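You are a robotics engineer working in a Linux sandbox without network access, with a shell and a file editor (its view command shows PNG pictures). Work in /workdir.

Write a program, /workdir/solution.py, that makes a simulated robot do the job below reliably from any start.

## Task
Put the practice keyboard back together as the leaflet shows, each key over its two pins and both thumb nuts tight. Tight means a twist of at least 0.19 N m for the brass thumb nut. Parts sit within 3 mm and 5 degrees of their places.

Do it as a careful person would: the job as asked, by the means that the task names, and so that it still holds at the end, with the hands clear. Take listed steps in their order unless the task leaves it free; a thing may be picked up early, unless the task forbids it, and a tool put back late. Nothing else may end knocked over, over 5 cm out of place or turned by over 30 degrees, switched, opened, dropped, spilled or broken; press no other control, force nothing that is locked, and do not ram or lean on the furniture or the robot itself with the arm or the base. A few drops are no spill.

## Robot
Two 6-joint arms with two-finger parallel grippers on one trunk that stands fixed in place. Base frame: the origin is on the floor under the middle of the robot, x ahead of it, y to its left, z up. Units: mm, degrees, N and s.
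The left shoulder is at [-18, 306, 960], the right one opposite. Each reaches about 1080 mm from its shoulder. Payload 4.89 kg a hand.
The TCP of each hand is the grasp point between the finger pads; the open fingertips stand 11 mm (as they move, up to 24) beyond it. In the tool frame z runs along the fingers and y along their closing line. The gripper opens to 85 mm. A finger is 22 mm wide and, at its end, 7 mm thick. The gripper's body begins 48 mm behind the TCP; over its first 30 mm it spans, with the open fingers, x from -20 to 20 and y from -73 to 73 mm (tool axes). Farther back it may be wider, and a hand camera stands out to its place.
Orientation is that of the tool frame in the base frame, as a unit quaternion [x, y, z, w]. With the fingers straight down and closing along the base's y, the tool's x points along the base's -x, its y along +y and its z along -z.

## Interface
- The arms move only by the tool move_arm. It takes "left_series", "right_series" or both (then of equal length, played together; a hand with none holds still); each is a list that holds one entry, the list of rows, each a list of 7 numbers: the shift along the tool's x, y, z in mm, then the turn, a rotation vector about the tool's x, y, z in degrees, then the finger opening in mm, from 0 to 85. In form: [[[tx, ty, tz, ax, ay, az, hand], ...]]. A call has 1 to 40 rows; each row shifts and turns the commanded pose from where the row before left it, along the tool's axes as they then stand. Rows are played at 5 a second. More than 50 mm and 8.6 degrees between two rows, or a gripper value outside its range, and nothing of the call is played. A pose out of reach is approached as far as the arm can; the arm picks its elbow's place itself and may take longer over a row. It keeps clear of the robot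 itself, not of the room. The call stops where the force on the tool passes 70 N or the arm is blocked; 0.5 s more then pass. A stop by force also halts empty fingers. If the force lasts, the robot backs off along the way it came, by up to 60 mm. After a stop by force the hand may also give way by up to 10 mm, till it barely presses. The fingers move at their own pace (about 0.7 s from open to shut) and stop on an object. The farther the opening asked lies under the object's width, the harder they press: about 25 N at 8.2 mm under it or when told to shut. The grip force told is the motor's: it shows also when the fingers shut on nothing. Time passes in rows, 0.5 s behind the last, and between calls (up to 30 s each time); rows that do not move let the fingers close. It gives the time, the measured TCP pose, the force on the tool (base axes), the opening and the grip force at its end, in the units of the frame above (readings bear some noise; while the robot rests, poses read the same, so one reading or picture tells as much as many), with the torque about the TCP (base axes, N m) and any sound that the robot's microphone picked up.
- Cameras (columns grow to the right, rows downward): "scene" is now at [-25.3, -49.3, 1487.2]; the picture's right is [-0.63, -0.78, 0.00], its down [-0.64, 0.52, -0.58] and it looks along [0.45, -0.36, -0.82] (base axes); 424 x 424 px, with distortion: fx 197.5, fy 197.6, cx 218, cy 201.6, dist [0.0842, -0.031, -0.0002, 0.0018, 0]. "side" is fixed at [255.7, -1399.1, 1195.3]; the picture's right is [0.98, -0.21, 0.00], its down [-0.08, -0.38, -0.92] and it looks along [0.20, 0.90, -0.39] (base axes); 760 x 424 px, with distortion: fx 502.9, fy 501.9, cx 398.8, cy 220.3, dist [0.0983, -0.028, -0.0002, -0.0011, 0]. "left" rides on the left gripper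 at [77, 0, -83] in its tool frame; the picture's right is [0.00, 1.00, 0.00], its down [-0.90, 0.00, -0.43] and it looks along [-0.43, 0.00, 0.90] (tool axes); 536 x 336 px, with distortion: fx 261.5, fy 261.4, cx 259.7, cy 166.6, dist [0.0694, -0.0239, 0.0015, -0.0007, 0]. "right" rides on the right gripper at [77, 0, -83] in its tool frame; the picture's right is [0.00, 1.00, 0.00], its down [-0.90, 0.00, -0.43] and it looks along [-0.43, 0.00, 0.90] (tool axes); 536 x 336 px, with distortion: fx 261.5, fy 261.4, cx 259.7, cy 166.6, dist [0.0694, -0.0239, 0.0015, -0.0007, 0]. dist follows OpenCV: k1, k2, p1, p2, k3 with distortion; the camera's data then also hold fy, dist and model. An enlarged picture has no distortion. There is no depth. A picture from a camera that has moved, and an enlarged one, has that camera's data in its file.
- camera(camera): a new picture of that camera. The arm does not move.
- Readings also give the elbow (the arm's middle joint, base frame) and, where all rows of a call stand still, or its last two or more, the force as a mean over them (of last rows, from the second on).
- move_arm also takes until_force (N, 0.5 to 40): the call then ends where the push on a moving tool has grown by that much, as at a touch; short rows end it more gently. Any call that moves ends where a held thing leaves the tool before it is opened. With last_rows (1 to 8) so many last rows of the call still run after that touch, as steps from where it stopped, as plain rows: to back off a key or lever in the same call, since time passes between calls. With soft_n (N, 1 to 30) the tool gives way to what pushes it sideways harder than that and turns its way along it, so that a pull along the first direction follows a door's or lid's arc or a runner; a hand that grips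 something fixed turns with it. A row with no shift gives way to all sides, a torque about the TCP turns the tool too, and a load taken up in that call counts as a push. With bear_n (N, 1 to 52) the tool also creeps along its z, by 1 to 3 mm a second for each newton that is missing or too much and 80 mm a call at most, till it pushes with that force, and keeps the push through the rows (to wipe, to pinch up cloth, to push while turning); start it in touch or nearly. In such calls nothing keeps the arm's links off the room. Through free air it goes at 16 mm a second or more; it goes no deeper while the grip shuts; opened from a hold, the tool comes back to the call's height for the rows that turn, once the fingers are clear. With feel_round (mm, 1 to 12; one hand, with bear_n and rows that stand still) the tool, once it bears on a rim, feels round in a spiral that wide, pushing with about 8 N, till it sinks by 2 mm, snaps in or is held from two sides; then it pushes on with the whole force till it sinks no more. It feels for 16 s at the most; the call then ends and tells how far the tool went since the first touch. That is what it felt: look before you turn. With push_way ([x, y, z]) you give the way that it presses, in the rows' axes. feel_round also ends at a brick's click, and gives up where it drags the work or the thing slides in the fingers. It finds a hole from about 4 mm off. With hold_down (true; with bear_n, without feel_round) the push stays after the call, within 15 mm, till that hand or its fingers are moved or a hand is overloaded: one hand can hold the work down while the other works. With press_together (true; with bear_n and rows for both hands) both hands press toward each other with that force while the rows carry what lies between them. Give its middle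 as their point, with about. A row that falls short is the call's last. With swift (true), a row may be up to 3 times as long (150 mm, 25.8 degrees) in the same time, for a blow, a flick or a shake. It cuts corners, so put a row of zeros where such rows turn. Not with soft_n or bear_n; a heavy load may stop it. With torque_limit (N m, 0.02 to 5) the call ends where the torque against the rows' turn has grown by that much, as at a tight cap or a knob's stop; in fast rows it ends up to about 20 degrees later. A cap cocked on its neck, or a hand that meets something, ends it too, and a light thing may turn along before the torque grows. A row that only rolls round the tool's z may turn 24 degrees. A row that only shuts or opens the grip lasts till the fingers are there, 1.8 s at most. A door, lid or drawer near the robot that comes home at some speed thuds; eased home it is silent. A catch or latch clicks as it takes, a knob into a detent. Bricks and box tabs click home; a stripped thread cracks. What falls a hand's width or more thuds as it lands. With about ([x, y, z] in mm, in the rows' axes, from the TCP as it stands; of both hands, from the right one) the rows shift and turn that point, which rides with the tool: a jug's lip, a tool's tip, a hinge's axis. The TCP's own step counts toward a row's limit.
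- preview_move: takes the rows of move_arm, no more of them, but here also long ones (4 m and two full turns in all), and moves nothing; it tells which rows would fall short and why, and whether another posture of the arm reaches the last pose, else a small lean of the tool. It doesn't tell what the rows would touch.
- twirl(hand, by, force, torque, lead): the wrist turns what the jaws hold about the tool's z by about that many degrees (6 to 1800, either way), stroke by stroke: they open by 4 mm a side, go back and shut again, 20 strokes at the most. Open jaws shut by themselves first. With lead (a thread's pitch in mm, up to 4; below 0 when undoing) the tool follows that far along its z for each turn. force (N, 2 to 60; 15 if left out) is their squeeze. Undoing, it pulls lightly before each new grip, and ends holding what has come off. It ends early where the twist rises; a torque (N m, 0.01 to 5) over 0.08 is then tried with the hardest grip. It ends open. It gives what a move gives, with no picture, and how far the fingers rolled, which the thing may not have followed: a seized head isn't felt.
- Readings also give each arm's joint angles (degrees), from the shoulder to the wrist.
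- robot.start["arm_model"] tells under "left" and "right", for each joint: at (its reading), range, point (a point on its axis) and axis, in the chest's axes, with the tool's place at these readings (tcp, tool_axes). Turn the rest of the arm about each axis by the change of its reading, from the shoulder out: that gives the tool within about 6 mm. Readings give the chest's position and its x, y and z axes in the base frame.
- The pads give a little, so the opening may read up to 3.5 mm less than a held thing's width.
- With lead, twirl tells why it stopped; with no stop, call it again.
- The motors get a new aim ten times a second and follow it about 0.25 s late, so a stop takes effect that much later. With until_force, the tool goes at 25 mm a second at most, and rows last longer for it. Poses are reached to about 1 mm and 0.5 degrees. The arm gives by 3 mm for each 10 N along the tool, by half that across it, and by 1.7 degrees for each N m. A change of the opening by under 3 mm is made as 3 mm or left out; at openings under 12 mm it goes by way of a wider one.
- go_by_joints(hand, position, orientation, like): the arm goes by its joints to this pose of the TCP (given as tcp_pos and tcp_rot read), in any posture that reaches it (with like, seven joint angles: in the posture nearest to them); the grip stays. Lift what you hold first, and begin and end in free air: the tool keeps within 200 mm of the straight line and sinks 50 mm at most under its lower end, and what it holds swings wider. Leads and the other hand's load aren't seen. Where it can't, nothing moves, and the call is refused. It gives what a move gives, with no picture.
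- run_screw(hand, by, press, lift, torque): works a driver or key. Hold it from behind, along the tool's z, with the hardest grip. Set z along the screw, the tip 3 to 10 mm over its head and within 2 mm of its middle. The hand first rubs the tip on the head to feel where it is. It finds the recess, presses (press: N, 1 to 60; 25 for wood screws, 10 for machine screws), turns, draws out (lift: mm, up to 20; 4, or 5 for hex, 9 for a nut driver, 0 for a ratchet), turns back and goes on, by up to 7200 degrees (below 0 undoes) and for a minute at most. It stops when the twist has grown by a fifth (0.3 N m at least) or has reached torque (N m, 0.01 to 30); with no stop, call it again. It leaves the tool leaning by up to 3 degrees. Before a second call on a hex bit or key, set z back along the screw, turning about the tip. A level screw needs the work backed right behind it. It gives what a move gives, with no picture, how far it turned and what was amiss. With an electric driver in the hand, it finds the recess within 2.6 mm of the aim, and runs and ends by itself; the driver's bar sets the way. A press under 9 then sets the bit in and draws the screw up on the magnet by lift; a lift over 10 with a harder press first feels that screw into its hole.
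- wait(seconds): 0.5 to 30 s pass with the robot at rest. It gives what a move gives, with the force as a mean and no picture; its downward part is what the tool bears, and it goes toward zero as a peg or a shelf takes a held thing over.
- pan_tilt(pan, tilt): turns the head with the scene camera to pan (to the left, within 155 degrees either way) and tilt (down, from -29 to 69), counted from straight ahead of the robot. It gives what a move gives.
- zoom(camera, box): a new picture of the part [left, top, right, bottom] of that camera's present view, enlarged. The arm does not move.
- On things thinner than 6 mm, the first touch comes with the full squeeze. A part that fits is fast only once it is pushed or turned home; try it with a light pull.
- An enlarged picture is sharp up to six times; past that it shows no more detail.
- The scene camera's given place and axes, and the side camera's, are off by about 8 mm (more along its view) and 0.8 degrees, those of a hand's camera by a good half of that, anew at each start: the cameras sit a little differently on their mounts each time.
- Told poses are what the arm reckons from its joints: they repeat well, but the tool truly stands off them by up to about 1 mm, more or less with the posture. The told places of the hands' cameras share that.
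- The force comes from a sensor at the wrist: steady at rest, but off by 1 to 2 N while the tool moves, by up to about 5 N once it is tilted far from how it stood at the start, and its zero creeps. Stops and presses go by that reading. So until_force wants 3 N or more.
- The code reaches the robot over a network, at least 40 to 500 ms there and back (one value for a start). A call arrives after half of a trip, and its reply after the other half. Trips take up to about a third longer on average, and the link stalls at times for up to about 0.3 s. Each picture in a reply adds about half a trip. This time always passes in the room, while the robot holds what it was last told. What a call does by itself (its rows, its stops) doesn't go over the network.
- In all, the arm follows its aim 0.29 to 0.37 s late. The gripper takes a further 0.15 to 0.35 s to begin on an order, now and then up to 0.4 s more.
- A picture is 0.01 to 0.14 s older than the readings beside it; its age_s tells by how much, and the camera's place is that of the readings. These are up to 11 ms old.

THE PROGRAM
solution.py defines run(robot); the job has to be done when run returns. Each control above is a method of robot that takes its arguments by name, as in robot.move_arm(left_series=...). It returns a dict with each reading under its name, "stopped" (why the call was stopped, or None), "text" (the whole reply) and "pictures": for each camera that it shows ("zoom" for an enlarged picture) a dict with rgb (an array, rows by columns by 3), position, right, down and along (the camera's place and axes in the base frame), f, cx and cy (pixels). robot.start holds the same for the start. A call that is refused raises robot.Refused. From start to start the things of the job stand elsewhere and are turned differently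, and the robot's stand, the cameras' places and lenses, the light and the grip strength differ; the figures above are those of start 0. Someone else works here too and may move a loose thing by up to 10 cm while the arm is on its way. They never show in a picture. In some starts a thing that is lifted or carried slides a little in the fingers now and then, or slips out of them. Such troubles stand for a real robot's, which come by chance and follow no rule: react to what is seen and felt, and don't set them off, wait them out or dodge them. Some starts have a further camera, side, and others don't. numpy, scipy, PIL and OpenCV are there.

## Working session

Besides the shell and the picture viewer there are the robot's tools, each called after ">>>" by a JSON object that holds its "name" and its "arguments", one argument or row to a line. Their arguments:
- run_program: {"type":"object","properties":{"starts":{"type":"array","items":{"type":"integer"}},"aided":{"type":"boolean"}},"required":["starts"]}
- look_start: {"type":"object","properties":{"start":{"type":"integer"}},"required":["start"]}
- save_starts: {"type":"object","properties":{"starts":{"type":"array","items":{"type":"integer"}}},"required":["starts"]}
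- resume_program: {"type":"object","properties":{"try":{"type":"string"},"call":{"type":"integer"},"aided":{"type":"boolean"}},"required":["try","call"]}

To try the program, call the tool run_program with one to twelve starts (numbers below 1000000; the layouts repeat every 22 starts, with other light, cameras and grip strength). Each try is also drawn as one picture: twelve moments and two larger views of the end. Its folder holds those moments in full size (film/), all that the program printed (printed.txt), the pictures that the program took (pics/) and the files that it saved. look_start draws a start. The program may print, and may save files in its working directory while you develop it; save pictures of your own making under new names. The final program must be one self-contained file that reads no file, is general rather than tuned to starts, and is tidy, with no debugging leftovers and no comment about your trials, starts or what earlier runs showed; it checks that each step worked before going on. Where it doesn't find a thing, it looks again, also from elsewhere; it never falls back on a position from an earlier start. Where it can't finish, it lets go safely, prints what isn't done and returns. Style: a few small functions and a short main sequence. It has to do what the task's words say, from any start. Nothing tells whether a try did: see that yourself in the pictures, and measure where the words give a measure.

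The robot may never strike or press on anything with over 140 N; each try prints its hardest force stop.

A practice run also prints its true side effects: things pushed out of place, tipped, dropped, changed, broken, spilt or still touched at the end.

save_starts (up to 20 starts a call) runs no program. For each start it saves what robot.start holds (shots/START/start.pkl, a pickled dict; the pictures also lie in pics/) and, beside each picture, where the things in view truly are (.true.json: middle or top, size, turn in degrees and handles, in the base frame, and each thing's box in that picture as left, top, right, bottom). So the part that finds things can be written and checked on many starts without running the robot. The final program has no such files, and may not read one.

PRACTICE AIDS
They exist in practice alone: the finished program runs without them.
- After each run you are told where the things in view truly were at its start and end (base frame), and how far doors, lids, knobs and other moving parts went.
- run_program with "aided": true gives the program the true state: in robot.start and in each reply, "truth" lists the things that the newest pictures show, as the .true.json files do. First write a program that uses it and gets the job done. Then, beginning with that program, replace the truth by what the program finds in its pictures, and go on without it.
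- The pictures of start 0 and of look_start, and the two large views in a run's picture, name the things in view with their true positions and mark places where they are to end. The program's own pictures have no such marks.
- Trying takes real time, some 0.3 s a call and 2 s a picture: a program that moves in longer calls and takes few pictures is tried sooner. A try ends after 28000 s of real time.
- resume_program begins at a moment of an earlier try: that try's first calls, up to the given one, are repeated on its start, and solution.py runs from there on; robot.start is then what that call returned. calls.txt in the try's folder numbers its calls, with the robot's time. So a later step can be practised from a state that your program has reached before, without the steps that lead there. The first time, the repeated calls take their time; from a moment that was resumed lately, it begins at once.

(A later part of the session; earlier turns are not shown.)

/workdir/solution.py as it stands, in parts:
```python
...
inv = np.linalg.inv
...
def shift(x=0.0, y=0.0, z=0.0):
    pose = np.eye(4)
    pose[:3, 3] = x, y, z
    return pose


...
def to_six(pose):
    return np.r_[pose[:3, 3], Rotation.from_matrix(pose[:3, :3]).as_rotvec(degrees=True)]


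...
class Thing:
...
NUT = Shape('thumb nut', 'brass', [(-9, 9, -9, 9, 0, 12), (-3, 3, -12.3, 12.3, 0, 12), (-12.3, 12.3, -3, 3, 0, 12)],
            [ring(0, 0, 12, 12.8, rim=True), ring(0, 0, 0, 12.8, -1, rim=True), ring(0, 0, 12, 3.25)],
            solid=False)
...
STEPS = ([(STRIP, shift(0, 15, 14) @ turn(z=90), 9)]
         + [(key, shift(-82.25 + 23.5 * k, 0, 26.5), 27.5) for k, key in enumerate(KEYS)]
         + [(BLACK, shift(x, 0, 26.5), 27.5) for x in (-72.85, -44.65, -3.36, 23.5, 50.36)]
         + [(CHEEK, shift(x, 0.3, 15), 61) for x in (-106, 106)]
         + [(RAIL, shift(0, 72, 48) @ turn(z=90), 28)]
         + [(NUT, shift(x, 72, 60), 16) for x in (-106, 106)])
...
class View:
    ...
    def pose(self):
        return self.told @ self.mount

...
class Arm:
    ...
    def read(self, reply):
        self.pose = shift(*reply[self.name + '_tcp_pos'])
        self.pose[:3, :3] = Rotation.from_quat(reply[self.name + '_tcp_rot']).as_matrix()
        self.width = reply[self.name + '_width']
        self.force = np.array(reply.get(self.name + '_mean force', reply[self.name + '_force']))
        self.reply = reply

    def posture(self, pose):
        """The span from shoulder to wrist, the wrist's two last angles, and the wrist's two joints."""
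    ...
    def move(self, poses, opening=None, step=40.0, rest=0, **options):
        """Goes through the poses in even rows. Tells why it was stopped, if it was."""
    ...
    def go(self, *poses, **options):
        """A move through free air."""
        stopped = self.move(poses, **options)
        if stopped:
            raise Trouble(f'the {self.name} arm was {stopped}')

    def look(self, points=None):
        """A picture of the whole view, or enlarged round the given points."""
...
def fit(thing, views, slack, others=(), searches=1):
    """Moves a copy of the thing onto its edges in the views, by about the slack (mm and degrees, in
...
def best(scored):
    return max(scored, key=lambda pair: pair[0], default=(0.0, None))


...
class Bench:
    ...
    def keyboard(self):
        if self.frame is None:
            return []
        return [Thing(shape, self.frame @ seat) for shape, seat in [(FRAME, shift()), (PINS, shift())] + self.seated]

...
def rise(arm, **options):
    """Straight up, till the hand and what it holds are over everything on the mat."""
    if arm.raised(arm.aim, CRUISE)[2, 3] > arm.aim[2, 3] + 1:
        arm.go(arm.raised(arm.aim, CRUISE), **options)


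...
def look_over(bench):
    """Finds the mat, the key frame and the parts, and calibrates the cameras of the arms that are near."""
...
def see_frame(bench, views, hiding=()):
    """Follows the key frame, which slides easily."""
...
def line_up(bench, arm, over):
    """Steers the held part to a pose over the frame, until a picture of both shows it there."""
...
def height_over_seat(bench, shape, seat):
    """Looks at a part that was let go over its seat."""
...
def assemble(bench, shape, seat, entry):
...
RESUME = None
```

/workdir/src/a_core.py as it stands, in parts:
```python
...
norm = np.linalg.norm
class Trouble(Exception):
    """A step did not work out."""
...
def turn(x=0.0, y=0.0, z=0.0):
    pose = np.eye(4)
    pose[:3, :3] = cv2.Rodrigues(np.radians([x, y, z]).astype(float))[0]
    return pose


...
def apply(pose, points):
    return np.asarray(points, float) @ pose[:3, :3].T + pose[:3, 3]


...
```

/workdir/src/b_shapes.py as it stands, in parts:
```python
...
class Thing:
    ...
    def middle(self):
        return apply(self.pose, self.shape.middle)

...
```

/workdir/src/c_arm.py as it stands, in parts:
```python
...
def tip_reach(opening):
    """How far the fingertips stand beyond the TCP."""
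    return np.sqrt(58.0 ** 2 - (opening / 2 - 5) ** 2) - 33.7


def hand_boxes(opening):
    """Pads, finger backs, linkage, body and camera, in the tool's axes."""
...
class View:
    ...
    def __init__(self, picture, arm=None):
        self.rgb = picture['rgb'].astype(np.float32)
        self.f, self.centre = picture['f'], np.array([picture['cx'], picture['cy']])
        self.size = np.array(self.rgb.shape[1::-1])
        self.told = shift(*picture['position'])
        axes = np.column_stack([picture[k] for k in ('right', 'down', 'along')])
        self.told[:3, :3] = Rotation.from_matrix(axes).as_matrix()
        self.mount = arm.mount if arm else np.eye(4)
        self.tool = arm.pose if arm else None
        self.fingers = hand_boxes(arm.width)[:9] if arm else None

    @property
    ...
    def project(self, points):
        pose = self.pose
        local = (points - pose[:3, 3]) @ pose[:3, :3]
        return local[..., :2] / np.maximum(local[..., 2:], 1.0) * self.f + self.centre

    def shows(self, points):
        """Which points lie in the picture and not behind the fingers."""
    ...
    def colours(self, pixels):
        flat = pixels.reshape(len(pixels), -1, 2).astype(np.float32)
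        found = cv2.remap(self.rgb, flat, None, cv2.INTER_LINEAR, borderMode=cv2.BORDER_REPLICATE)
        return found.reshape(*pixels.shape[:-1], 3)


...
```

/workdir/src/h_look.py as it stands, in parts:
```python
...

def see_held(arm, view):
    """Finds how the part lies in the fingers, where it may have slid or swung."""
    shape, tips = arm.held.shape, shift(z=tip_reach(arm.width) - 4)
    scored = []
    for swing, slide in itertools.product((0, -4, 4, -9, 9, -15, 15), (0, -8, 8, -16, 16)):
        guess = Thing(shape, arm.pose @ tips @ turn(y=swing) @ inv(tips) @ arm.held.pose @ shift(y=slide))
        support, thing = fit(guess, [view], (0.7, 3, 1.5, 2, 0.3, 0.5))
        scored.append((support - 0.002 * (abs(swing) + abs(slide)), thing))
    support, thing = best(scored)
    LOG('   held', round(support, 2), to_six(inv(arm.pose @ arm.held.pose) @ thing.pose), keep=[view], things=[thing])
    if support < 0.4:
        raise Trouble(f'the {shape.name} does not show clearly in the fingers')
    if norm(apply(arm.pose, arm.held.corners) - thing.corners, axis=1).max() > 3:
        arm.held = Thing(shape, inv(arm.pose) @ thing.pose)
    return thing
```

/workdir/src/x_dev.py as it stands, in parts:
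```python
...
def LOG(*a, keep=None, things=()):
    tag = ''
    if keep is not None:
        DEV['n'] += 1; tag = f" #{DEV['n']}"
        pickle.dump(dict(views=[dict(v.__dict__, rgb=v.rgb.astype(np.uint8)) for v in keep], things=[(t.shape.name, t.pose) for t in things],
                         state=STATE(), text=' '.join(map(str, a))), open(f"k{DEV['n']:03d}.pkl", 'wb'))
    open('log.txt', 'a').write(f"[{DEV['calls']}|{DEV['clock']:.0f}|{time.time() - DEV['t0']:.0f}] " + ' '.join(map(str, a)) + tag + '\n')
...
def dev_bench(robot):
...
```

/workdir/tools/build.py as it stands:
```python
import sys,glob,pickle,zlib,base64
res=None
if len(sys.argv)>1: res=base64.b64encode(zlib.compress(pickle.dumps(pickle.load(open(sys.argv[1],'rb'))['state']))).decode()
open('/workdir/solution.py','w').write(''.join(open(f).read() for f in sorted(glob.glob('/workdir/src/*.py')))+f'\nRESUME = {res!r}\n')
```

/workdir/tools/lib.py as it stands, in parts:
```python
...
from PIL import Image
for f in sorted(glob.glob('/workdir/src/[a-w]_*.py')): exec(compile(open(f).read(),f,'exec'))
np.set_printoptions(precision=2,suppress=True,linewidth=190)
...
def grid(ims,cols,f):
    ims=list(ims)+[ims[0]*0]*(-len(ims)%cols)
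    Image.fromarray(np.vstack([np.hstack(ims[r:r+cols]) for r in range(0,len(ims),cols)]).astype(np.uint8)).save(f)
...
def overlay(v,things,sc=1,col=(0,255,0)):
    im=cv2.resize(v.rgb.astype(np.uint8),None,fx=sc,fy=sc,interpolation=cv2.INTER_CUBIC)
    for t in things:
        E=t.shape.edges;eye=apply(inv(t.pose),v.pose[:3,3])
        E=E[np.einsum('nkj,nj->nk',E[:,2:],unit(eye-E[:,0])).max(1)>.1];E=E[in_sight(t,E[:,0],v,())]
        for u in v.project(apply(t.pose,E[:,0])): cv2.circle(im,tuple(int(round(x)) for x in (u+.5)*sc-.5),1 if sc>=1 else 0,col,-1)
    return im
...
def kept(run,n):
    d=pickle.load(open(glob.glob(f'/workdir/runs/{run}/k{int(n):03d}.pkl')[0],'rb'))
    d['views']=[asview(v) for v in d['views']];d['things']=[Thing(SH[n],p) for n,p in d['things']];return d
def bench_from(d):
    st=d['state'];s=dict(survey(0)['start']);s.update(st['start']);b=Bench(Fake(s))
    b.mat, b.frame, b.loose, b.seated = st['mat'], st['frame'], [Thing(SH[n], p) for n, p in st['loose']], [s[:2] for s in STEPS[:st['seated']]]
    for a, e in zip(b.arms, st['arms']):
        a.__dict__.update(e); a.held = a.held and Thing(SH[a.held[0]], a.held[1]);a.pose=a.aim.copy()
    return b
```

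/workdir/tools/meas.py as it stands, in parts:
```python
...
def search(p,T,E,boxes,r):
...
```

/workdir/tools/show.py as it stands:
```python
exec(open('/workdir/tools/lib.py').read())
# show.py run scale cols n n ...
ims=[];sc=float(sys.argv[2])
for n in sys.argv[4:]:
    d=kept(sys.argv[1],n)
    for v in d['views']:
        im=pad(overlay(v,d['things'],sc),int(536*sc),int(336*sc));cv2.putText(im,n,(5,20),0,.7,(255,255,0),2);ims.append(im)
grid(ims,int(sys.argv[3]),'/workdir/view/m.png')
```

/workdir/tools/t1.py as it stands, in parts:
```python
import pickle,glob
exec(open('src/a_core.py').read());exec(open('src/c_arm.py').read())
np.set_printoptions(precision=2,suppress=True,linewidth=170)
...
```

>>> {"name": "run_program", "arguments": {
  "starts": [5,6],
  "aided": true
}}

```text
start 5: the program ran to its end; ended at 333 s after 166 calls; force stops 0; side effects: none; picture: runs/014_start5/film.png
truly, at the start (base frame, mm): key frame middle [601.0, -105.0, 798.0], turned 25.0 degrees; red dot key middle [540.0, 192.0, 769.0], turned -90.0 degrees; black key middle [529.0, -280.0, 775.0], turned -90.0 degrees; orange dot key middle [730.0, 136.0, 769.0], turned -90.0 degrees; black key middle [529.0, -328.0, 775.0], turned -90.0 degrees; yellow dot key middle [502.0, 336.0, 769.0], turned 76.0 degrees; green dot key middle [540.0, 80.0, 769.0], turned -90.0 degrees; black key middle [529.0, -376.0, 775.0], turned -90.0 degrees; teal dot key middle [787.0, 175.0, 769.0], turned 91.0 degrees; black key middle [529.0, -424.0, 775.0], turned -90.0 degrees; blue dot key middle [522.0, 267.0, 769.0], turned -90.0 degrees; black key middle [542.0, -487.0, 775.0], turned -101.0 degrees; purple dot key middle [730.0, 80.0, 769.0], turned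 -90.0 degrees; wide red dot key middle [540.0, 136.0, 769.0], turned -90.0 degrees; contact strip middle [650.0, -390.0, 764.0], turned -90.0 degrees; cheek block middle [790.0, 286.0, 776.0], turned 92.0 degrees
truly, at the end (base frame, mm): key frame middle [601.0, -105.0, 798.0], turned 26.0 degrees; red dot key middle [526.0, -139.0, 799.0], turned 25.0 degrees; black key middle [529.0, -280.0, 775.0], turned -90.0 degrees; orange dot key middle [547.0, -128.0, 799.0], turned 26.0 degrees; black key middle [529.0, -328.0, 775.0], turned -90.0 degrees; yellow dot key middle [568.0, -118.0, 799.0], turned 25.0 degrees; green dot key middle [524.0, 41.0, 769.0], turned -92.0 degrees; black key middle [529.0, -376.0, 775.0], turned -90.0 degrees; teal dot key middle [787.0, 175.0, 769.0], turned 91.0 degrees; black key middle [529.0, -424.0, 775.0], turned -90.0 degrees; blue dot key middle [522.0, 267.0, 769.0], turned -90.0 degrees; black key middle [542.0, -487.0, 775.0], turned -101.0 degrees; purple dot key middle [730.0, 80.0, 769.0], turned -90.0 degrees; wide red dot key middle [540.0, 136.0, 769.0], turned -90.0 degrees; contact strip middle [594.0, -92.0, 782.0], turned 26.0 degrees; cheek block middle [790.0, 286.0, 776.0], turned 92.0 degrees
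Traceback (most recent call last):
  File "solution.py", line 1056, in run
    assemble(bench, shape, seat, entry)
    ~~~~~~~~^^^^^^^^^^^^^^^^^^^^^^^^^^^
  File "solution.py", line 996, in assemble
    pick(bench, arm, thing, grip, play)
    ~~~~^^^^^^^^^^^^^^^^^^^^^^^^^^^^^^^
  File "solution.py", line 939, in pick
    raise Trouble(f'the {thing.shape.name} is no longer where it was')
<run_path>.Trouble: the green dot key is no longer where it was

start 6: the program ran to its end; ended at 385 s after 218 calls; force stops 0; side effects: keys white3 is still touched; picture: runs/014_start6/film.png
truly, at the start (base frame, mm): key frame middle [483.0, -600.0, 798.0], turned -90.0 degrees; red dot key middle [390.0, -308.0, 769.0], turned -90.0 degrees; black key middle [379.0, -780.0, 775.0], turned -90.0 degrees; orange dot key middle [653.0, -362.0, 769.0], turned -91.0 degrees; black key middle [399.0, -824.0, 775.0], turned -106.0 degrees; yellow dot key middle [390.0, -196.0, 769.0], turned -90.0 degrees; green dot key middle [390.0, -420.0, 769.0], turned -90.0 degrees; black key middle [379.0, -876.0, 775.0], turned -90.0 degrees; teal dot key middle [580.0, -308.0, 769.0], turned -90.0 degrees; black key middle [379.0, -924.0, 775.0], turned -90.0 degrees; blue dot key middle [390.0, -252.0, 769.0], turned -90.0 degrees; black key middle [379.0, -972.0, 775.0], turned -90.0 degrees; purple dot key middle [580.0, -420.0, 769.0], turned -90.0 degrees; wide red dot key middle [390.0, -364.0, 769.0], turned -90.0 degrees; contact strip middle [498.0, -881.0, 764.0], turned -84.0 degrees; cheek block middle [580.0, -252.0, 776.0], turned -90.0 degrees
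truly, at the end (base frame, mm): key frame middle [483.0, -600.0, 798.0], turned -90.0 degrees; red dot key middle [484.0, -517.0, 799.0], turned -89.0 degrees; black key middle [379.0, -780.0, 775.0], turned -90.0 degrees; orange dot key middle [485.0, -541.0, 799.0], turned -89.0 degrees; black key middle [399.0, -824.0, 775.0], turned -106.0 degrees; yellow dot key middle [486.0, -565.0, 799.0], turned -90.0 degrees; green dot key middle [485.0, -586.0, 827.0], turned -89.0 degrees; black key middle [379.0, -876.0, 775.0], turned -90.0 degrees; teal dot key middle [580.0, -308.0, 769.0], turned -90.0 degrees; black key middle [379.0, -924.0, 775.0], turned -90.0 degrees; blue dot key middle [390.0, -252.0, 769.0], turned -90.0 degrees; black key middle [379.0, -972.0, 775.0], turned -90.0 degrees; purple dot key middle [580.0, -420.0, 769.0], turned -90.0 degrees; wide red dot key middle [390.0, -364.0, 769.0], turned -90.0 degrees; contact strip middle [498.0, -600.0, 782.0], turned -90.0 degrees; cheek block middle [580.0, -252.0, 776.0], turned -90.0 degrees
ck (most recent call last):
  File "solution.py", line 1056, in run
    assemble(bench, shape, seat, entry)
    ~~~~~~~~^^^^^^^^^^^^^^^^^^^^^^^^^^^
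  File "solution.py", line 1000, in assemble
    lower_on(bench, arm, seat, entry, drop)
    ~~~~~~~~^^^^^^^^^^^^^^^^^^^^^^^^^^^^^^^
  File "solution.py", line 973, in lower_on
    line_up(bench, arm, shift(z=entry + 4) @ seat)
    ~~~~~~~^^^^^^^^^^^^^^^^^^^^^^^^^^^^^^^^^^^^^^^
  File "solution.py", line 967, in line_up
    raise Trouble(f'the {arm.held.shape.name} could not be lined up')
<run_path>.Trouble: the green dot key could not be lined up
```

```bash
cd /workdir && cat >> src/x_dev.py <<'E'
def nut_height(bench, arm, seat):
    view = arm.look()
    see_frame(bench, [view])
    support, seen = best(fit(Thing(NUT, bench.frame @ shift(z=z) @ seat), [view], (0.2, 0.2, 2, 0.3, 0.3, 0.1), bench.keyboard(), 2) for z in range(0, 20, 3))
    LOG('  nut seen', round(support, 2), to_six(inv(bench.frame) @ seen.pose), keep=[view], things=[seen])
def nut_test(bench, arm, seat, entry):
    R = bench.robot
    def where(tag): LOG(tag, 'nut', to_six(inv(bench.frame) @ arm.pose @ arm.held.pose), 'F', arm.force, 'M', arm.reply[arm.name + '_moment'], 'w', arm.width, 'roll', round(arm.posture(arm.pose)[2]))
    line_up(bench, arm, shift(z=entry + 4) @ seat)
    where('over')
    arm.move([shift(z=-20) @ arm.aim], step=1, until_force=3)
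    where('touch')
    arm.go(arm.aim, rest=2)
    where('rest')
    for by, tq in ((180, .05), (360, .05), (360, .05), (720, .25), (1800, .25), (1800, .25), (1800, .25), (90, .25)):
        r = R.twirl(hand=arm.name, by=by, lead=1.0, torque=tq)
        arm.read(r); arm.aim = arm.pose.copy(); arm.opening = arm.width
        LOG('TWIRL', by, tq, r['stopped'], '|', [l for l in r['text'].splitlines() if not l.startswith(('left_', 'right_', 'chest', 'head'))], [k for k in r if not k.startswith(('left_', 'right_'))])
        where('after')
        nut_height(bench, arm, seat)
    arm.held = None
    rise(arm, step=20)
    height_over_seat(bench, NUT, seat)
    bench.seated.append((NUT, seat))
E
cat > src/y_main.py <<'E'

def run(robot):
    bench = dev_bench(robot)
    try:
        if not RESUME: look_over(bench)
        for shape, seat, entry in STEPS[14:18]:
            LOG('=== STEP', len(bench.seated), shape.name, keep=[])
            assemble(bench, shape, seat, entry)
    except Exception:
        LOG(traceback.format_exc()); print(traceback.format_exc()[-200:])
E
python tools/build.py; grep -c nut_test solution.py; grep -v frame runs/014_start6/log.txt | tail -36 | head -24; grep -E "calib|stock|seated" runs/014_start[56]/log.txt | cut -c11-
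```

```text
2
[198|361|412]    held 0.71 [ 0.14  3.05  0.68  4.98  0.   -0.13] #46
[198|361|412]    miss [0.36 3.75 7.73]
[200|363|417]    held 0.75 [-0.17 -3.   -0.07 -4.41 -0.01  0.1 ] #47
[200|363|417]    miss [0.63 2.26 6.25]
[202|365|423]    held 0.71 [ 0.09  0.05 -1.49  0.65  0.    0.01] #48
[202|365|423]    miss [0.37 0.91 2.63]
[203|367|428]    ! move_arm stopped in row 4 (right hand): the force on the tool changed by as much as was asked; the commanded  []
[203|367|428] lowered [-0.33  0.88  2.59 -0.12 -0.    0.11] of 25.0 [-1.  -2.2 -0.7]
[205|369|432]    held 0.71 [ 0.07 -0.3  -0.52 -1.16  0.01 -0.04] #49
[205|369|432]    miss [2.3  0.65 2.54]
[207|371|435]    held 0.72 [-0.18  2.84 -1.6   4.3  -0.   -0.22] #50
[207|371|435]    miss [0.43 3.58 8.69]
[209|373|441]    held 0.7 [ 0.3  -2.74 -0.33 -3.39 -0.01 -0.05] #51
[209|373|441]    miss [0.39 2.68 5.4 ]
[211|376|447]    held 0.69 [-0.07  4.83  1.51  2.86  0.02  0.11] #52
[211|376|447]    miss [0.57 4.12 4.57]
[213|378|452]    held 0.69 [ 0.19 -5.76  2.19 -6.99 -0.01  0.17] #53
[213|378|452]    miss [ 0.24  5.54 12.34]
[215|380|458]    held 0.76 [-0.18  3.11 -1.19  5.8  -0.02  0.09] #54
[215|380|458]    miss [0.37 2.52 8.2 ]
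[217|382|465]    held 0.73 [ 0.04 -2.53 -1.43 -3.06  0.   -0.06] #55
[217|382|465]    miss [1.16 1.63 6.23]
[218|385|469] Traceback (most recent call last):
  File "solution.py", line 1056, in run
tart5/log.txt:[36|60|62] calibrate left 6 6 [ 3.61  4.65 -0.53  0.23  0.06 -0.37] [ 600.95 -105.35  762.6    -0.07   -0.06   25.36]
tart5/log.txt:[50|89|89] calibrate right 6 6 [ 0.67  6.88  2.72 -0.36 -0.4  -0.49] [ 601.07 -105.22  762.46   -0.05   -0.01   25.46]
tart5/log.txt:[50|89|100] stock 19 sought 19 #1
tart5/log.txt:[73|143|150] seated 0.85 [-0.24  0.53  0.34  0.02  0.23  0.13] #7
tart5/log.txt:[100|200|208] seated 0.91 [-0.31 -0.79  0.06  0.2  -0.08 -0.14] #13
tart5/log.txt:[127|256|263] seated 0.91 [-0.16 -0.22  0.09  0.31 -0.18  0.33] #19
tart5/log.txt:[156|310|319] seated 0.9 [-0.4   0.54  0.18  0.22 -0.03 -0.3 ] #26
tart6/log.txt:[34|61|62] calibrate right 6 6 [ 1.57  2.91 -4.29 -0.04  0.01  0.65] [ 482.9  -599.76  762.25    0.24   -0.3   -89.96]
tart6/log.txt:[34|61|79] stock 18 sought 19 #1
tart6/log.txt:[65|130|146] seated 0.8 [-0.11  0.3   0.62 -0.08 -0.    0.03] #11
tart6/log.txt:[92|175|196] seated 0.78 [-0.21 -0.59 -0.18 -0.5   0.07  0.51] #19
tart6/log.txt:[115|215|238] seated 0.78 [-0.01 -0.31 -0.09 -0.28 -0.42  0.58] #25
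tart6/log.txt:[139|270|296] seated 0.76 [ 0.39  0.83 -0.   -0.09 -0.24  0.24] #31
tart6/log.txt:[164|309|335] stock 19 sought 1 #33
```

>>> {"name": "run_program", "arguments": {
  "starts": [5],
  "aided": true
}}

```text
start 5: the program ran to its end; ended at 238 s after 123 calls; force stops 0; side effects: none; picture: runs/015_start5/film.png
truly, at the start (base frame, mm): key frame middle [601.0, -105.0, 798.0], turned 25.0 degrees; red dot key middle [540.0, 192.0, 769.0], turned -90.0 degrees; black key middle [529.0, -280.0, 775.0], turned -90.0 degrees; orange dot key middle [730.0, 136.0, 769.0], turned -90.0 degrees; black key middle [529.0, -328.0, 775.0], turned -90.0 degrees; yellow dot key middle [502.0, 336.0, 769.0], turned 76.0 degrees; green dot key middle [540.0, 80.0, 769.0], turned -90.0 degrees; black key middle [529.0, -376.0, 775.0], turned -90.0 degrees; teal dot key middle [787.0, 175.0, 769.0], turned 91.0 degrees; black key middle [529.0, -424.0, 775.0], turned -90.0 degrees; blue dot key middle [522.0, 267.0, 769.0], turned -90.0 degrees; black key middle [542.0, -487.0, 775.0], turned -101.0 degrees; purple dot key middle [730.0, 80.0, 769.0], turned -90.0 degrees; wide red dot key middle [540.0, 136.0, 769.0], turned -90.0 degrees; contact strip middle [650.0, -390.0, 764.0], turned -90.0 degrees; cheek block middle [790.0, 286.0, 776.0], turned 92.0 degrees
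truly, at the end (base frame, mm): key frame middle [601.0, -105.0, 798.0], turned 25.0 degrees; red dot key middle [540.0, 192.0, 769.0], turned -90.0 degrees; black key middle [529.0, -280.0, 775.0], turned -90.0 degrees; orange dot key middle [730.0, 136.0, 769.0], turned -90.0 degrees; black key middle [529.0, -328.0, 775.0], turned -90.0 degrees; yellow dot key middle [502.0, 336.0, 769.0], turned 76.0 degrees; green dot key middle [540.0, 80.0, 769.0], turned -90.0 degrees; black key middle [529.0, -376.0, 775.0], turned -90.0 degrees; teal dot key middle [787.0, 175.0, 769.0], turned 91.0 degrees; black key middle [529.0, -424.0, 775.0], turned -90.0 degrees; blue dot key middle [522.0, 267.0, 769.0], turned -90.0 degrees; black key middle [542.0, -487.0, 775.0], turned -101.0 degrees; purple dot key middle [730.0, 80.0, 769.0], turned -90.0 degrees; wide red dot key middle [540.0, 136.0, 769.0], turned -90.0 degrees; contact strip middle [650.0, -390.0, 764.0], turned -90.0 degrees; cheek block middle [695.0, -58.0, 794.0], turned 25.0 degrees
~~^^^^^^^^^^^^^^^^^^^^^^^^^^^^^^^
  File "solution.py", line 939, in pick
    raise Trouble(f'the {thing.shape.name} is no longer where it was')
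<run_path>.Trouble: the rail is no longer where it was
```

```bash
cd /workdir && export OMP_NUM_THREADS=1 && python tools/show.py 014_start6 1.4 2 46 47 52 53
```

```text
(no output)
```

View /workdir/view/m.png

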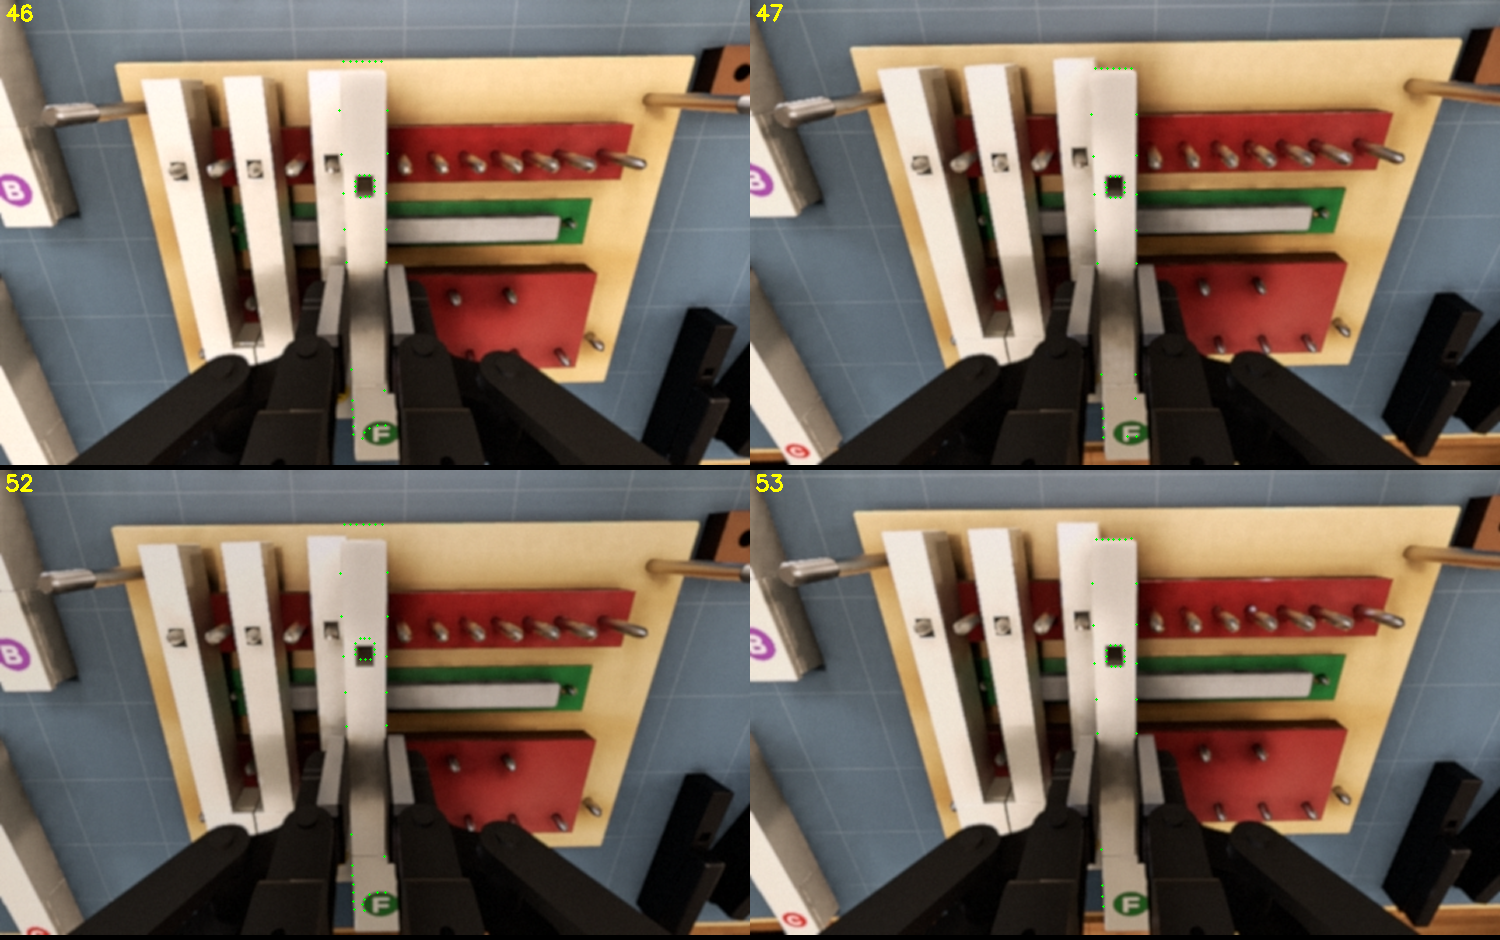

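```bash
cd /workdir && export OMP_NUM_THREADS=1 && cat > tools/t19.py <<'E'
exec(open('tools/lib.py').read())
ims=[]
for run,n in (('014_start6',47),('012_start0',116),('012_start0',120),('010_start0',5)):
    v=kept(run,n)['views'][0]
    x,y=np.meshgrid(np.arange(0,536,.5),np.arange(0,336,.5));P=np.stack([(x-v.centre[0])/v.f,(y-v.centre[1])/v.f,1+0*x],-1)*400
    m=v.shows(apply(v.pose,P.reshape(-1,3))).reshape(x.shape).astype(np.uint8)
    im=cv2.resize((255*(v.rgb/255)**.6).astype(np.uint8),None,fx=2,fy=2);im[cv2.morphologyEx(m,cv2.MORPH_GRADIENT,np.ones((2,2)))>0]=(0,255,0)
    ims.append(im[330:,220:840])
grid(ims,2,'view/m.png')
E
python tools/t19.py
```

```text
Traceback (most recent call last):
  File "/workdir/tools/t19.py", line 7, in <module>
    im=cv2.resize((255*(v.rgb/255)**.6).astype(np.uint8),None,fx=2,fy=2);im[cv2.morphologyEx(m,cv2.MORPH_GRADIENT,np.ones((2,2)))>0]=(0,255,0)
                                                                         ~~^^^^^^^^^^^^^^^^^^^^^^^^^^^^^^^^^^^^^^^^^^^^^^^^^^^^^^^^^
IndexError: boolean index did not match indexed array along axis 0; size of axis is 664 but size of corresponding boolean axis is 672
```

View /workdir/view/m.png

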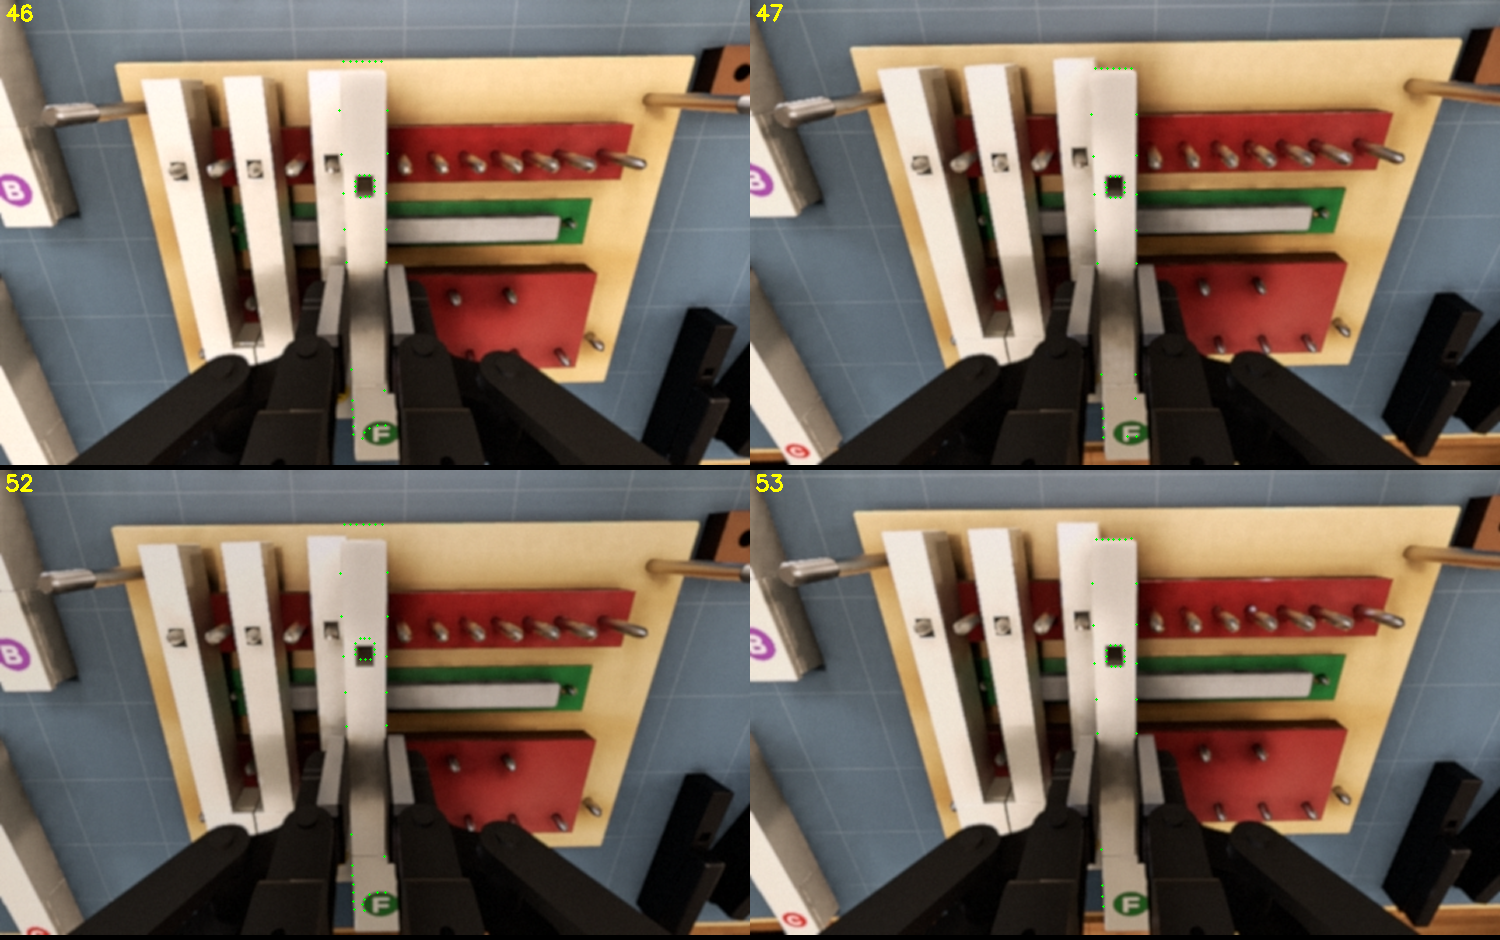

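```bash
cd /workdir && export OMP_NUM_THREADS=1 && sed -i 's/np.arange(0,536,.5),np.arange(0,336,.5)/np.arange(0,v.size[0],.5),np.arange(0,v.size[1],.5)/; s/im\[330:,220:840\]/im[-330:,280:780]/' tools/t19.py && rm view/m.png && python tools/t19.py
```

```text
(no output)
```

View /workdir/view/m.png

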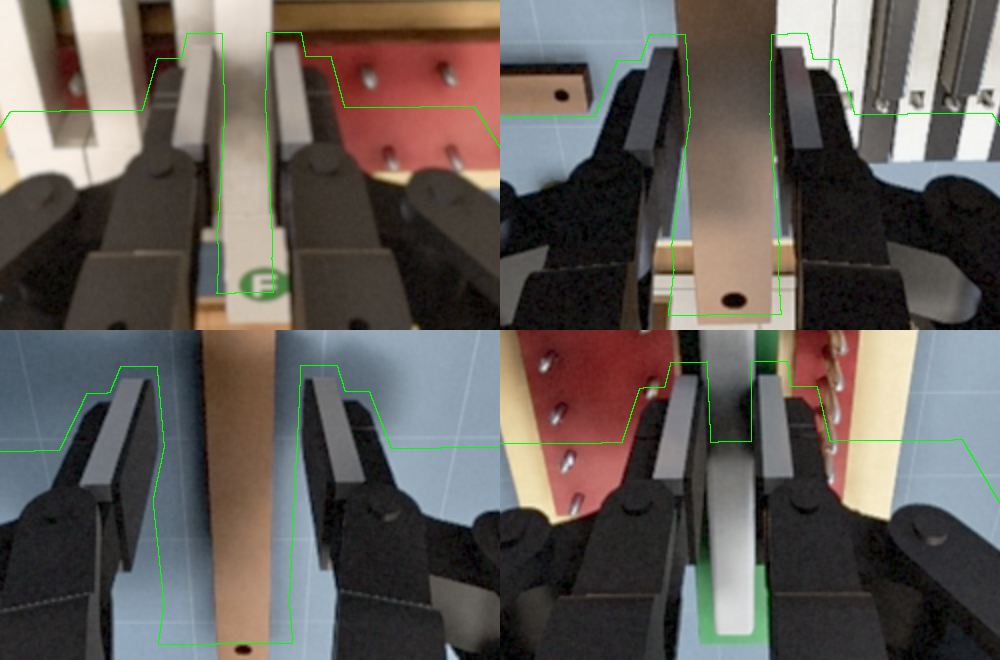

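```bash
cd /workdir && export OMP_NUM_THREADS=1 && python - <<'E'
def sub(f,a,b):
    s=open(f).read();assert s.count(a)==1,(f,a,s.count(a));open(f,'w').write(s.replace(a,b))
sub('src/c_arm.py',"        self.fingers = hand_boxes(arm.width)[:9] if arm else None\n",
 "        self.fingers = [hand_boxes(arm.width + 6 * (k % 4 > 1))[k] for k in range(8)] if arm else None\n")
s=open('src/h_look.py').read()
s=s[:s.index('def see_held')]+'''def see_held(arm, view):
    """Finds how the part lies in the fingers, where it may have slid or swung."""
    gripped, tips = Thing(arm.held.shape, arm.pose @ arm.held.pose), arm.pose @ shift(z=tip_reach(arm.width) - 4)
    scored = [fit(gripped, [view], (0.7, 1, 1, 0.5, 0.3, 0.5))]
    for swing, slide in itertools.product((0, -4, 4, -9, 9, -15, 15), (0, -8, 8, -16, 16)):
        guess = Thing(gripped.shape, tips @ turn(y=swing) @ inv(tips) @ gripped.pose @ shift(y=slide))
        scored.append(fit(guess, [view], (0.7, 3, 1.5, 2, 0.3, 0.5)))
    score, thing = best((support - 0.04 * np.log1p(norm(seen.corners - gripped.corners, axis=1).max()), seen)
                        for support, seen in scored)
    LOG('   held', round(score, 2), round(scored[0][0], 2), to_six(inv(gripped.pose) @ thing.pose), keep=[view], things=[thing])
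    if score < 0.35:
        raise Trouble(f'the {thing.shape.name} does not show clearly in the fingers')
    return thing


'''
open('src/h_look.py','w').write(s)
E
cat > tools/sub.py <<'E'
def sub(f,a,b):
    f='/workdir/src/'+f+'.py';s=open(f).read();assert s.count(a)==1,(f,a,s.count(a));open(f,'w').write(s.replace(a,b))
def put(f,name,text):
    """replace a top-level def/class (or a method when name starts with spaces)"""
    import re
    f='/workdir/src/'+f+'.py';s=open(f).read();ind=len(name)-len(name.lstrip())
    i=s.index('\n'+name)+1;m=re.compile(r'\n\n+(?= {0,%d}\S)|\n*\Z'%ind if ind else r'\n\n\n(?=\S)|\n*\Z').search(s,i)
    open(f,'w').write(s[:i]+text.strip('\n')+s[m.start():])
E
cat > tools/t20.py <<'E'
exec(open('tools/lib.py').read())
out=[]
def LOG(*a,**k): out.append(a)
for run in sys.argv[1:]:
    orig=None
    for f in sorted(glob.glob(f'runs/{run}/k*.pkl')):
        d=kept(run,f[-7:-4])
        if 'held' not in d['text']: orig=None;continue
        b=bench_from(d);a=[a for a in b.arms if a.held][0];v=d['views'][0]
        if orig is None: orig=a.held;print('\n'+a.held.shape.name[:8],f[-7:-4],end=' ')
        a.held=orig;a.pose=v.tool;a.width=2*v.fingers[0][2];v.fingers=[hand_boxes(a.width+6*(k%4>1))[k] for k in range(8)]
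        see_held(a,v);o=out[-1];print(f'[{o[1]*100:.0f}/{o[2]*100:.0f} {o[3][1]:.1f} {o[3][2]:.1f} {o[3][3]:.1f}]',end='')
E
time python tools/t20.py 014_start6 010_start0 012_start0
```

```text
contact  005 [73/75 -0.2 -0.0 0.2][70/73 0.4 -0.4 0.2][71/73 -0.1 -0.5 -0.0][71/74 0.3 -0.6 0.1][72/74 -0.2 -0.6 -0.1][71/73 -0.1 -0.8 -0.1]
red dot  015 [71/74 0.5 -0.7 -0.1][74/77 0.7 -0.5 -0.2][74/76 0.3 -0.5 -0.2][73/76 0.5 -0.5 -0.2]
orange d 023 [73/74 0.1 -0.3 -0.1][76/78 -0.2 -0.1 -0.3]
yellow d 029 [69/71 -0.3 -0.6 0.0][70/72 -0.0 -0.8 0.1]
green do 036 [69/71 -0.4 0.3 -0.1][71/72 -0.2 0.1 -0.1][71/73 -0.5 -0.1 -0.1][71/73 -0.5 0.3 0.2][68/69 2.6 2.9 -0.1][72/75 -0.5 0.6 -0.3][66/69 -0.5 0.4 -0.4][68/71 -0.4 0.4 -0.2][71/72 1.4 2.7 0.8][70/73 -0.3 0.6 -0.3][69/72 -0.7 0.5 -0.4][69/72 -0.5 0.7 -0.3][68/70 -0.7 0.3 -0.3][66/68 3.2 3.7 -0.1][67/68 1.9 3.5 0.8][65/69 -0.7 0.6 -0.5][63/66 -0.4 0.4 -0.8][65/69 -0.5 0.5 -0.7][66/69 1.4 3.8 -0.1][66/71 -0.8 1.2 -1.6]
contact  005 [79/75 -0.5 -1.7 1.9][78/74 0.2 -1.6 1.9]
red dot  011 [78/71 0.3 -2.2 1.6][79/80 0.9 -0.2 2.5][76/77 1.5 0.5 2.9][73/74 -0.9 -2.4 1.2][76/71 -0.1 -1.9 1.8][76/72 -0.3 -1.5 2.0]
red dot  004 [72/72 0.4 -3.9 4.3][75/74 0.7 -3.9 4.3][75/70 0.8 -3.9 4.5][74/72 0.6 -4.0 5.0][75/73 0.6 -3.7 5.0][75/71 0.8 -3.7 5.0]
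orange d 014 [79/84 0.2 -1.7 1.8][79/82 -0.0 -1.4 1.8]
yellow d 020 [78/81 0.3 -0.9 0.2][82/85 0.5 -0.8 0.1]
green do 026 [78/79 -0.3 -0.3 0.0][81/82 0.1 -0.1 0.0]
teal dot 032 [84/87 0.2 -0.9 -0.1][85/88 0.1 -1.0 -0.1]
blue dot 038 [78/79 -0.3 0.0 -0.1][81/83 -0.5 -0.1 -0.1][82/83 -0.2 -0.0 -0.1]
purple d 045 [84/86 0.1 -0.5 0.2][86/87 0.0 0.1 0.1][86/87 0.1 0.1 0.1][86/87 -0.1 0.0 0.2][86/87 -0.1 0.0 0.2]
wide red 054 [84/86 0.5 -0.7 -0.0][86/87 0.3 0.1 -0.0]
black ke 060 [61/63 -0.1 0.5 0.2][60/61 0.4 1.1 2.3][59/62 -0.0 0.4 0.2][60/62 -0.0 0.3 0.3][62/64 -0.2 0.5 0.2][60/63 -0.1 0.6 0.2]
black ke 070 [62/64 -0.4 -0.1 -0.1][62/63 0.3 0.5 1.8][59/61 -0.2 0.2 0.2][62/64 -0.5 0.1 -0.1][63/64 0.2 0.5 1.7]
black ke 079 [63/65 -0.4 0.2 0.1][64/66 -0.2 0.2 0.1]
black ke 085 [61/64 -0.7 -0.2 0.1][61/64 -0.4 -0.3 0.3][61/64 -0.4 -0.5 0.4][63/66 -0.1 -0.4 0.4][62/65 -0.3 -0.4 0.3]
black ke 094 [64/67 -0.4 -0.5 -0.0][61/63 0.7 0.5 2.1][64/66 -0.3 -0.2 0.1][62/65 0.3 -0.4 0.2][60/62 -0.2 -0.2 0.3]
cheek bl 103 [82/84 0.5 -0.2 0.3][83/84 0.2 -0.3 0.3][83/85 0.4 -0.1 0.4][84/86 0.3 -0.1 0.4][83/85 0.4 -0.3 0.4][83/85 0.5 -0.4 0.5][83/86 0.3 -0.3 0.5][84/86 0.5 0.0 0.4]
cheek bl 115 [82/85 0.9 0.7 0.5][82/86 0.8 0.8 0.5]
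real	0m19.987s
user	0m18.640s
sys	0m1.210s
```

```bash
cd /workdir && export OMP_NUM_THREADS=1 && cat > tools/t21.py <<'E'
exec(open('tools/lib.py').read())
def LOG(*a,**k): pass
run=sys.argv[1];orig=[a for a in bench_from(kept(run,sys.argv[2])).arms if a.held][0].held;ims=[]
for n in sys.argv[3:]:
    d=kept(run,n);b=bench_from(d);a=[a for a in b.arms if a.held][0];v=d['views'][0]
    a.held=orig;a.pose=v.tool;a.width=2*v.fingers[0][2];v.fingers=[hand_boxes(a.width+6*(k%4>1))[k] for k in range(8)]
    t=see_held(a,v);im=overlay(v,[t],4);ims.append(np.vstack([im[130:620,900:1200],im[-260:,900:1200]]))
grid(ims,len(ims),'view/m.png')
E
python tools/t21.py 014_start6 36 39 40 44 49 54
```

```text
(no output)
```

View /workdir/view/m.png

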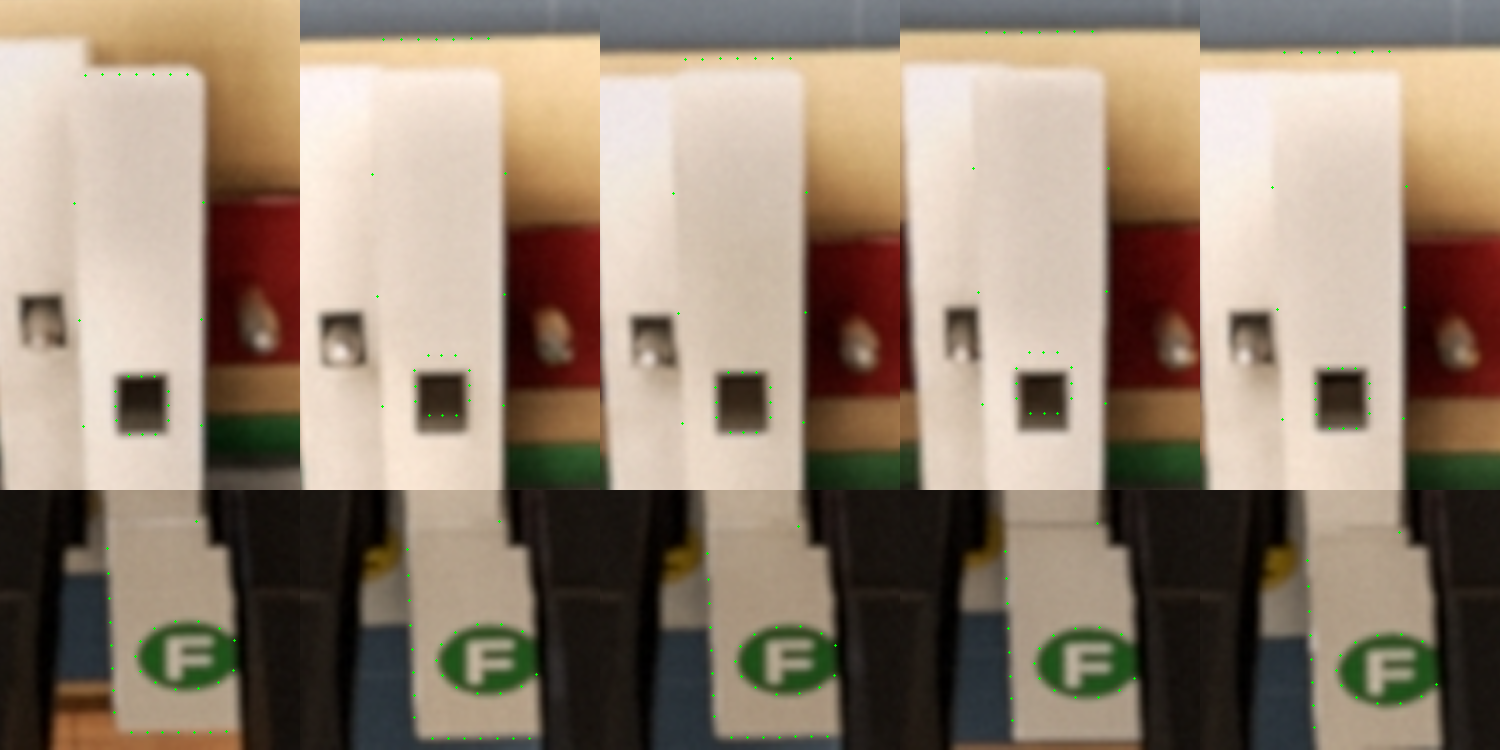

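```bash
cd /workdir && export OMP_NUM_THREADS=1 && cd tools && python - <<'E'
from sub import *
put('h_look','def see_held','''
def overhang(thing, view):
    """From 0 to 1: how much the colour just inside a part's near end differs from that a little farther in."""
    ends = [(box[:2].mean(), y, box[5]) for box in thing.shape.boxes for y in box[2:4]
            if abs(y - thing.shape.middle[1]) == thing.shape.size[1] / 2]
    end = np.array(min(ends, key=lambda point: norm(apply(thing.pose, point) - view.pose[:3, 3])))
    pair = apply(thing.pose, end - np.sign(end[1]) * np.array([(0, 1, 0), (0, 5, 0)]))
    outer, inner = view.colours(view.project(pair)) + 30
    return np.interp(abs(np.log(outer / inner)).max(), (0.1, 0.3), (0, 1))


def see_held(arm, view):
    """Finds how the part lies in the fingers, where it may have slid or swung."""
    gripped, tips = Thing(arm.held.shape, arm.pose @ arm.held.pose), arm.pose @ shift(z=tip_reach(arm.width) - 4)
    scored = [fit(gripped, [view], (0.7, 0.3, 0.3, 0.2, 0.3, 0.5))]
    for swing, slide in itertools.product((0, -4, 4, -9, 9, -15, 15), (0, -8, 8, -16, 16)):
        guess = Thing(gripped.shape, tips @ turn(y=swing) @ inv(tips) @ gripped.pose @ shift(y=slide))
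        scored.append(fit(guess, [view], (0.7, 3, 1.5, 2, 0.3, 0.5)))
    score, thing = best((support - 0.15 * overhang(seen, view) - 0.04 * np.log1p(abs(seen.corners - gripped.corners).max()),
                         seen) for support, seen in scored)
    LOG('   held', round(score, 2), round(scored[0][0], 2), to_six(inv(gripped.pose) @ thing.pose), keep=[view], things=[thing])
    if score < 0.3:
        raise Trouble(f'the {thing.shape.name} does not show clearly in the fingers')
    return thing
''')
E
cd ..; python tools/t20.py 014_start6 010_start0 012_start0 | grep -E "green|red dot|contact|cheek"
```

```text
contact  005 [74/75 -0.2 0.0 0.1][70/71 0.3 -0.1 0.0][72/73 0.0 -0.1 -0.0][72/73 0.3 -0.1 -0.0][73/73 -0.1 -0.1 -0.0][71/72 0.0 -0.1 -0.0]
red dot  015 [72/73 0.5 -0.7 -0.0][75/76 0.7 -0.5 -0.2][74/75 0.3 -0.5 -0.2][74/76 0.4 -0.3 -0.2]
green do 036 [69/71 -0.4 0.3 -0.1][72/72 -0.1 0.1 -0.0][71/73 -0.5 -0.1 -0.1][71/72 -0.5 0.3 0.2][67/68 -0.6 0.3 -0.6][72/74 -0.5 0.5 -0.4][67/68 -0.6 0.3 -0.4][69/70 -0.4 0.4 -0.2][71/71 1.4 2.7 0.8][71/72 -0.3 0.6 -0.3][69/71 -0.8 0.3 -0.6][70/72 -0.5 0.7 -0.3][68/70 -0.7 0.3 -0.3][66/69 -0.4 0.6 -0.4][68/67 1.9 3.5 0.8][66/69 -0.6 0.6 -0.4][63/66 -0.4 0.4 -0.8][66/67 -0.5 0.5 -0.7][65/52 -1.0 0.8 -1.8][67/57 -0.8 1.2 -1.6]
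contact  005 [79/80 -0.5 -1.7 1.9][78/79 0.2 -1.6 1.9]
red dot  011 [70/70 0.4 -2.0 1.8][80/64 0.9 -0.2 2.5][72/60 1.5 0.5 2.9][66/61 -0.9 -2.4 1.2][76/66 -0.1 -1.9 1.8][76/66 -0.3 -1.5 2.0]
red dot  004 [72/66 0.4 -3.9 4.3][75/70 0.7 -3.9 4.3][75/68 0.8 -3.9 4.5][74/66 0.6 -4.0 5.0][75/65 0.6 -3.7 5.0][75/63 0.8 -3.7 5.0]
green do 026 [78/79 -0.2 -0.1 0.1][81/82 0.1 -0.1 0.0]
cheek bl 103 [78/83 0.6 -0.4 0.5][81/83 0.3 -0.2 0.4][83/83 0.4 -0.1 0.4][82/83 0.4 -0.0 0.5][76/83 0.5 -0.3 0.5][83/83 0.5 -0.4 0.5][82/83 0.3 -0.3 0.5][78/84 0.5 0.1 0.4]
cheek bl 115 [82/83 1.0 0.4 0.7][82/84 0.9 0.5 0.7]
```

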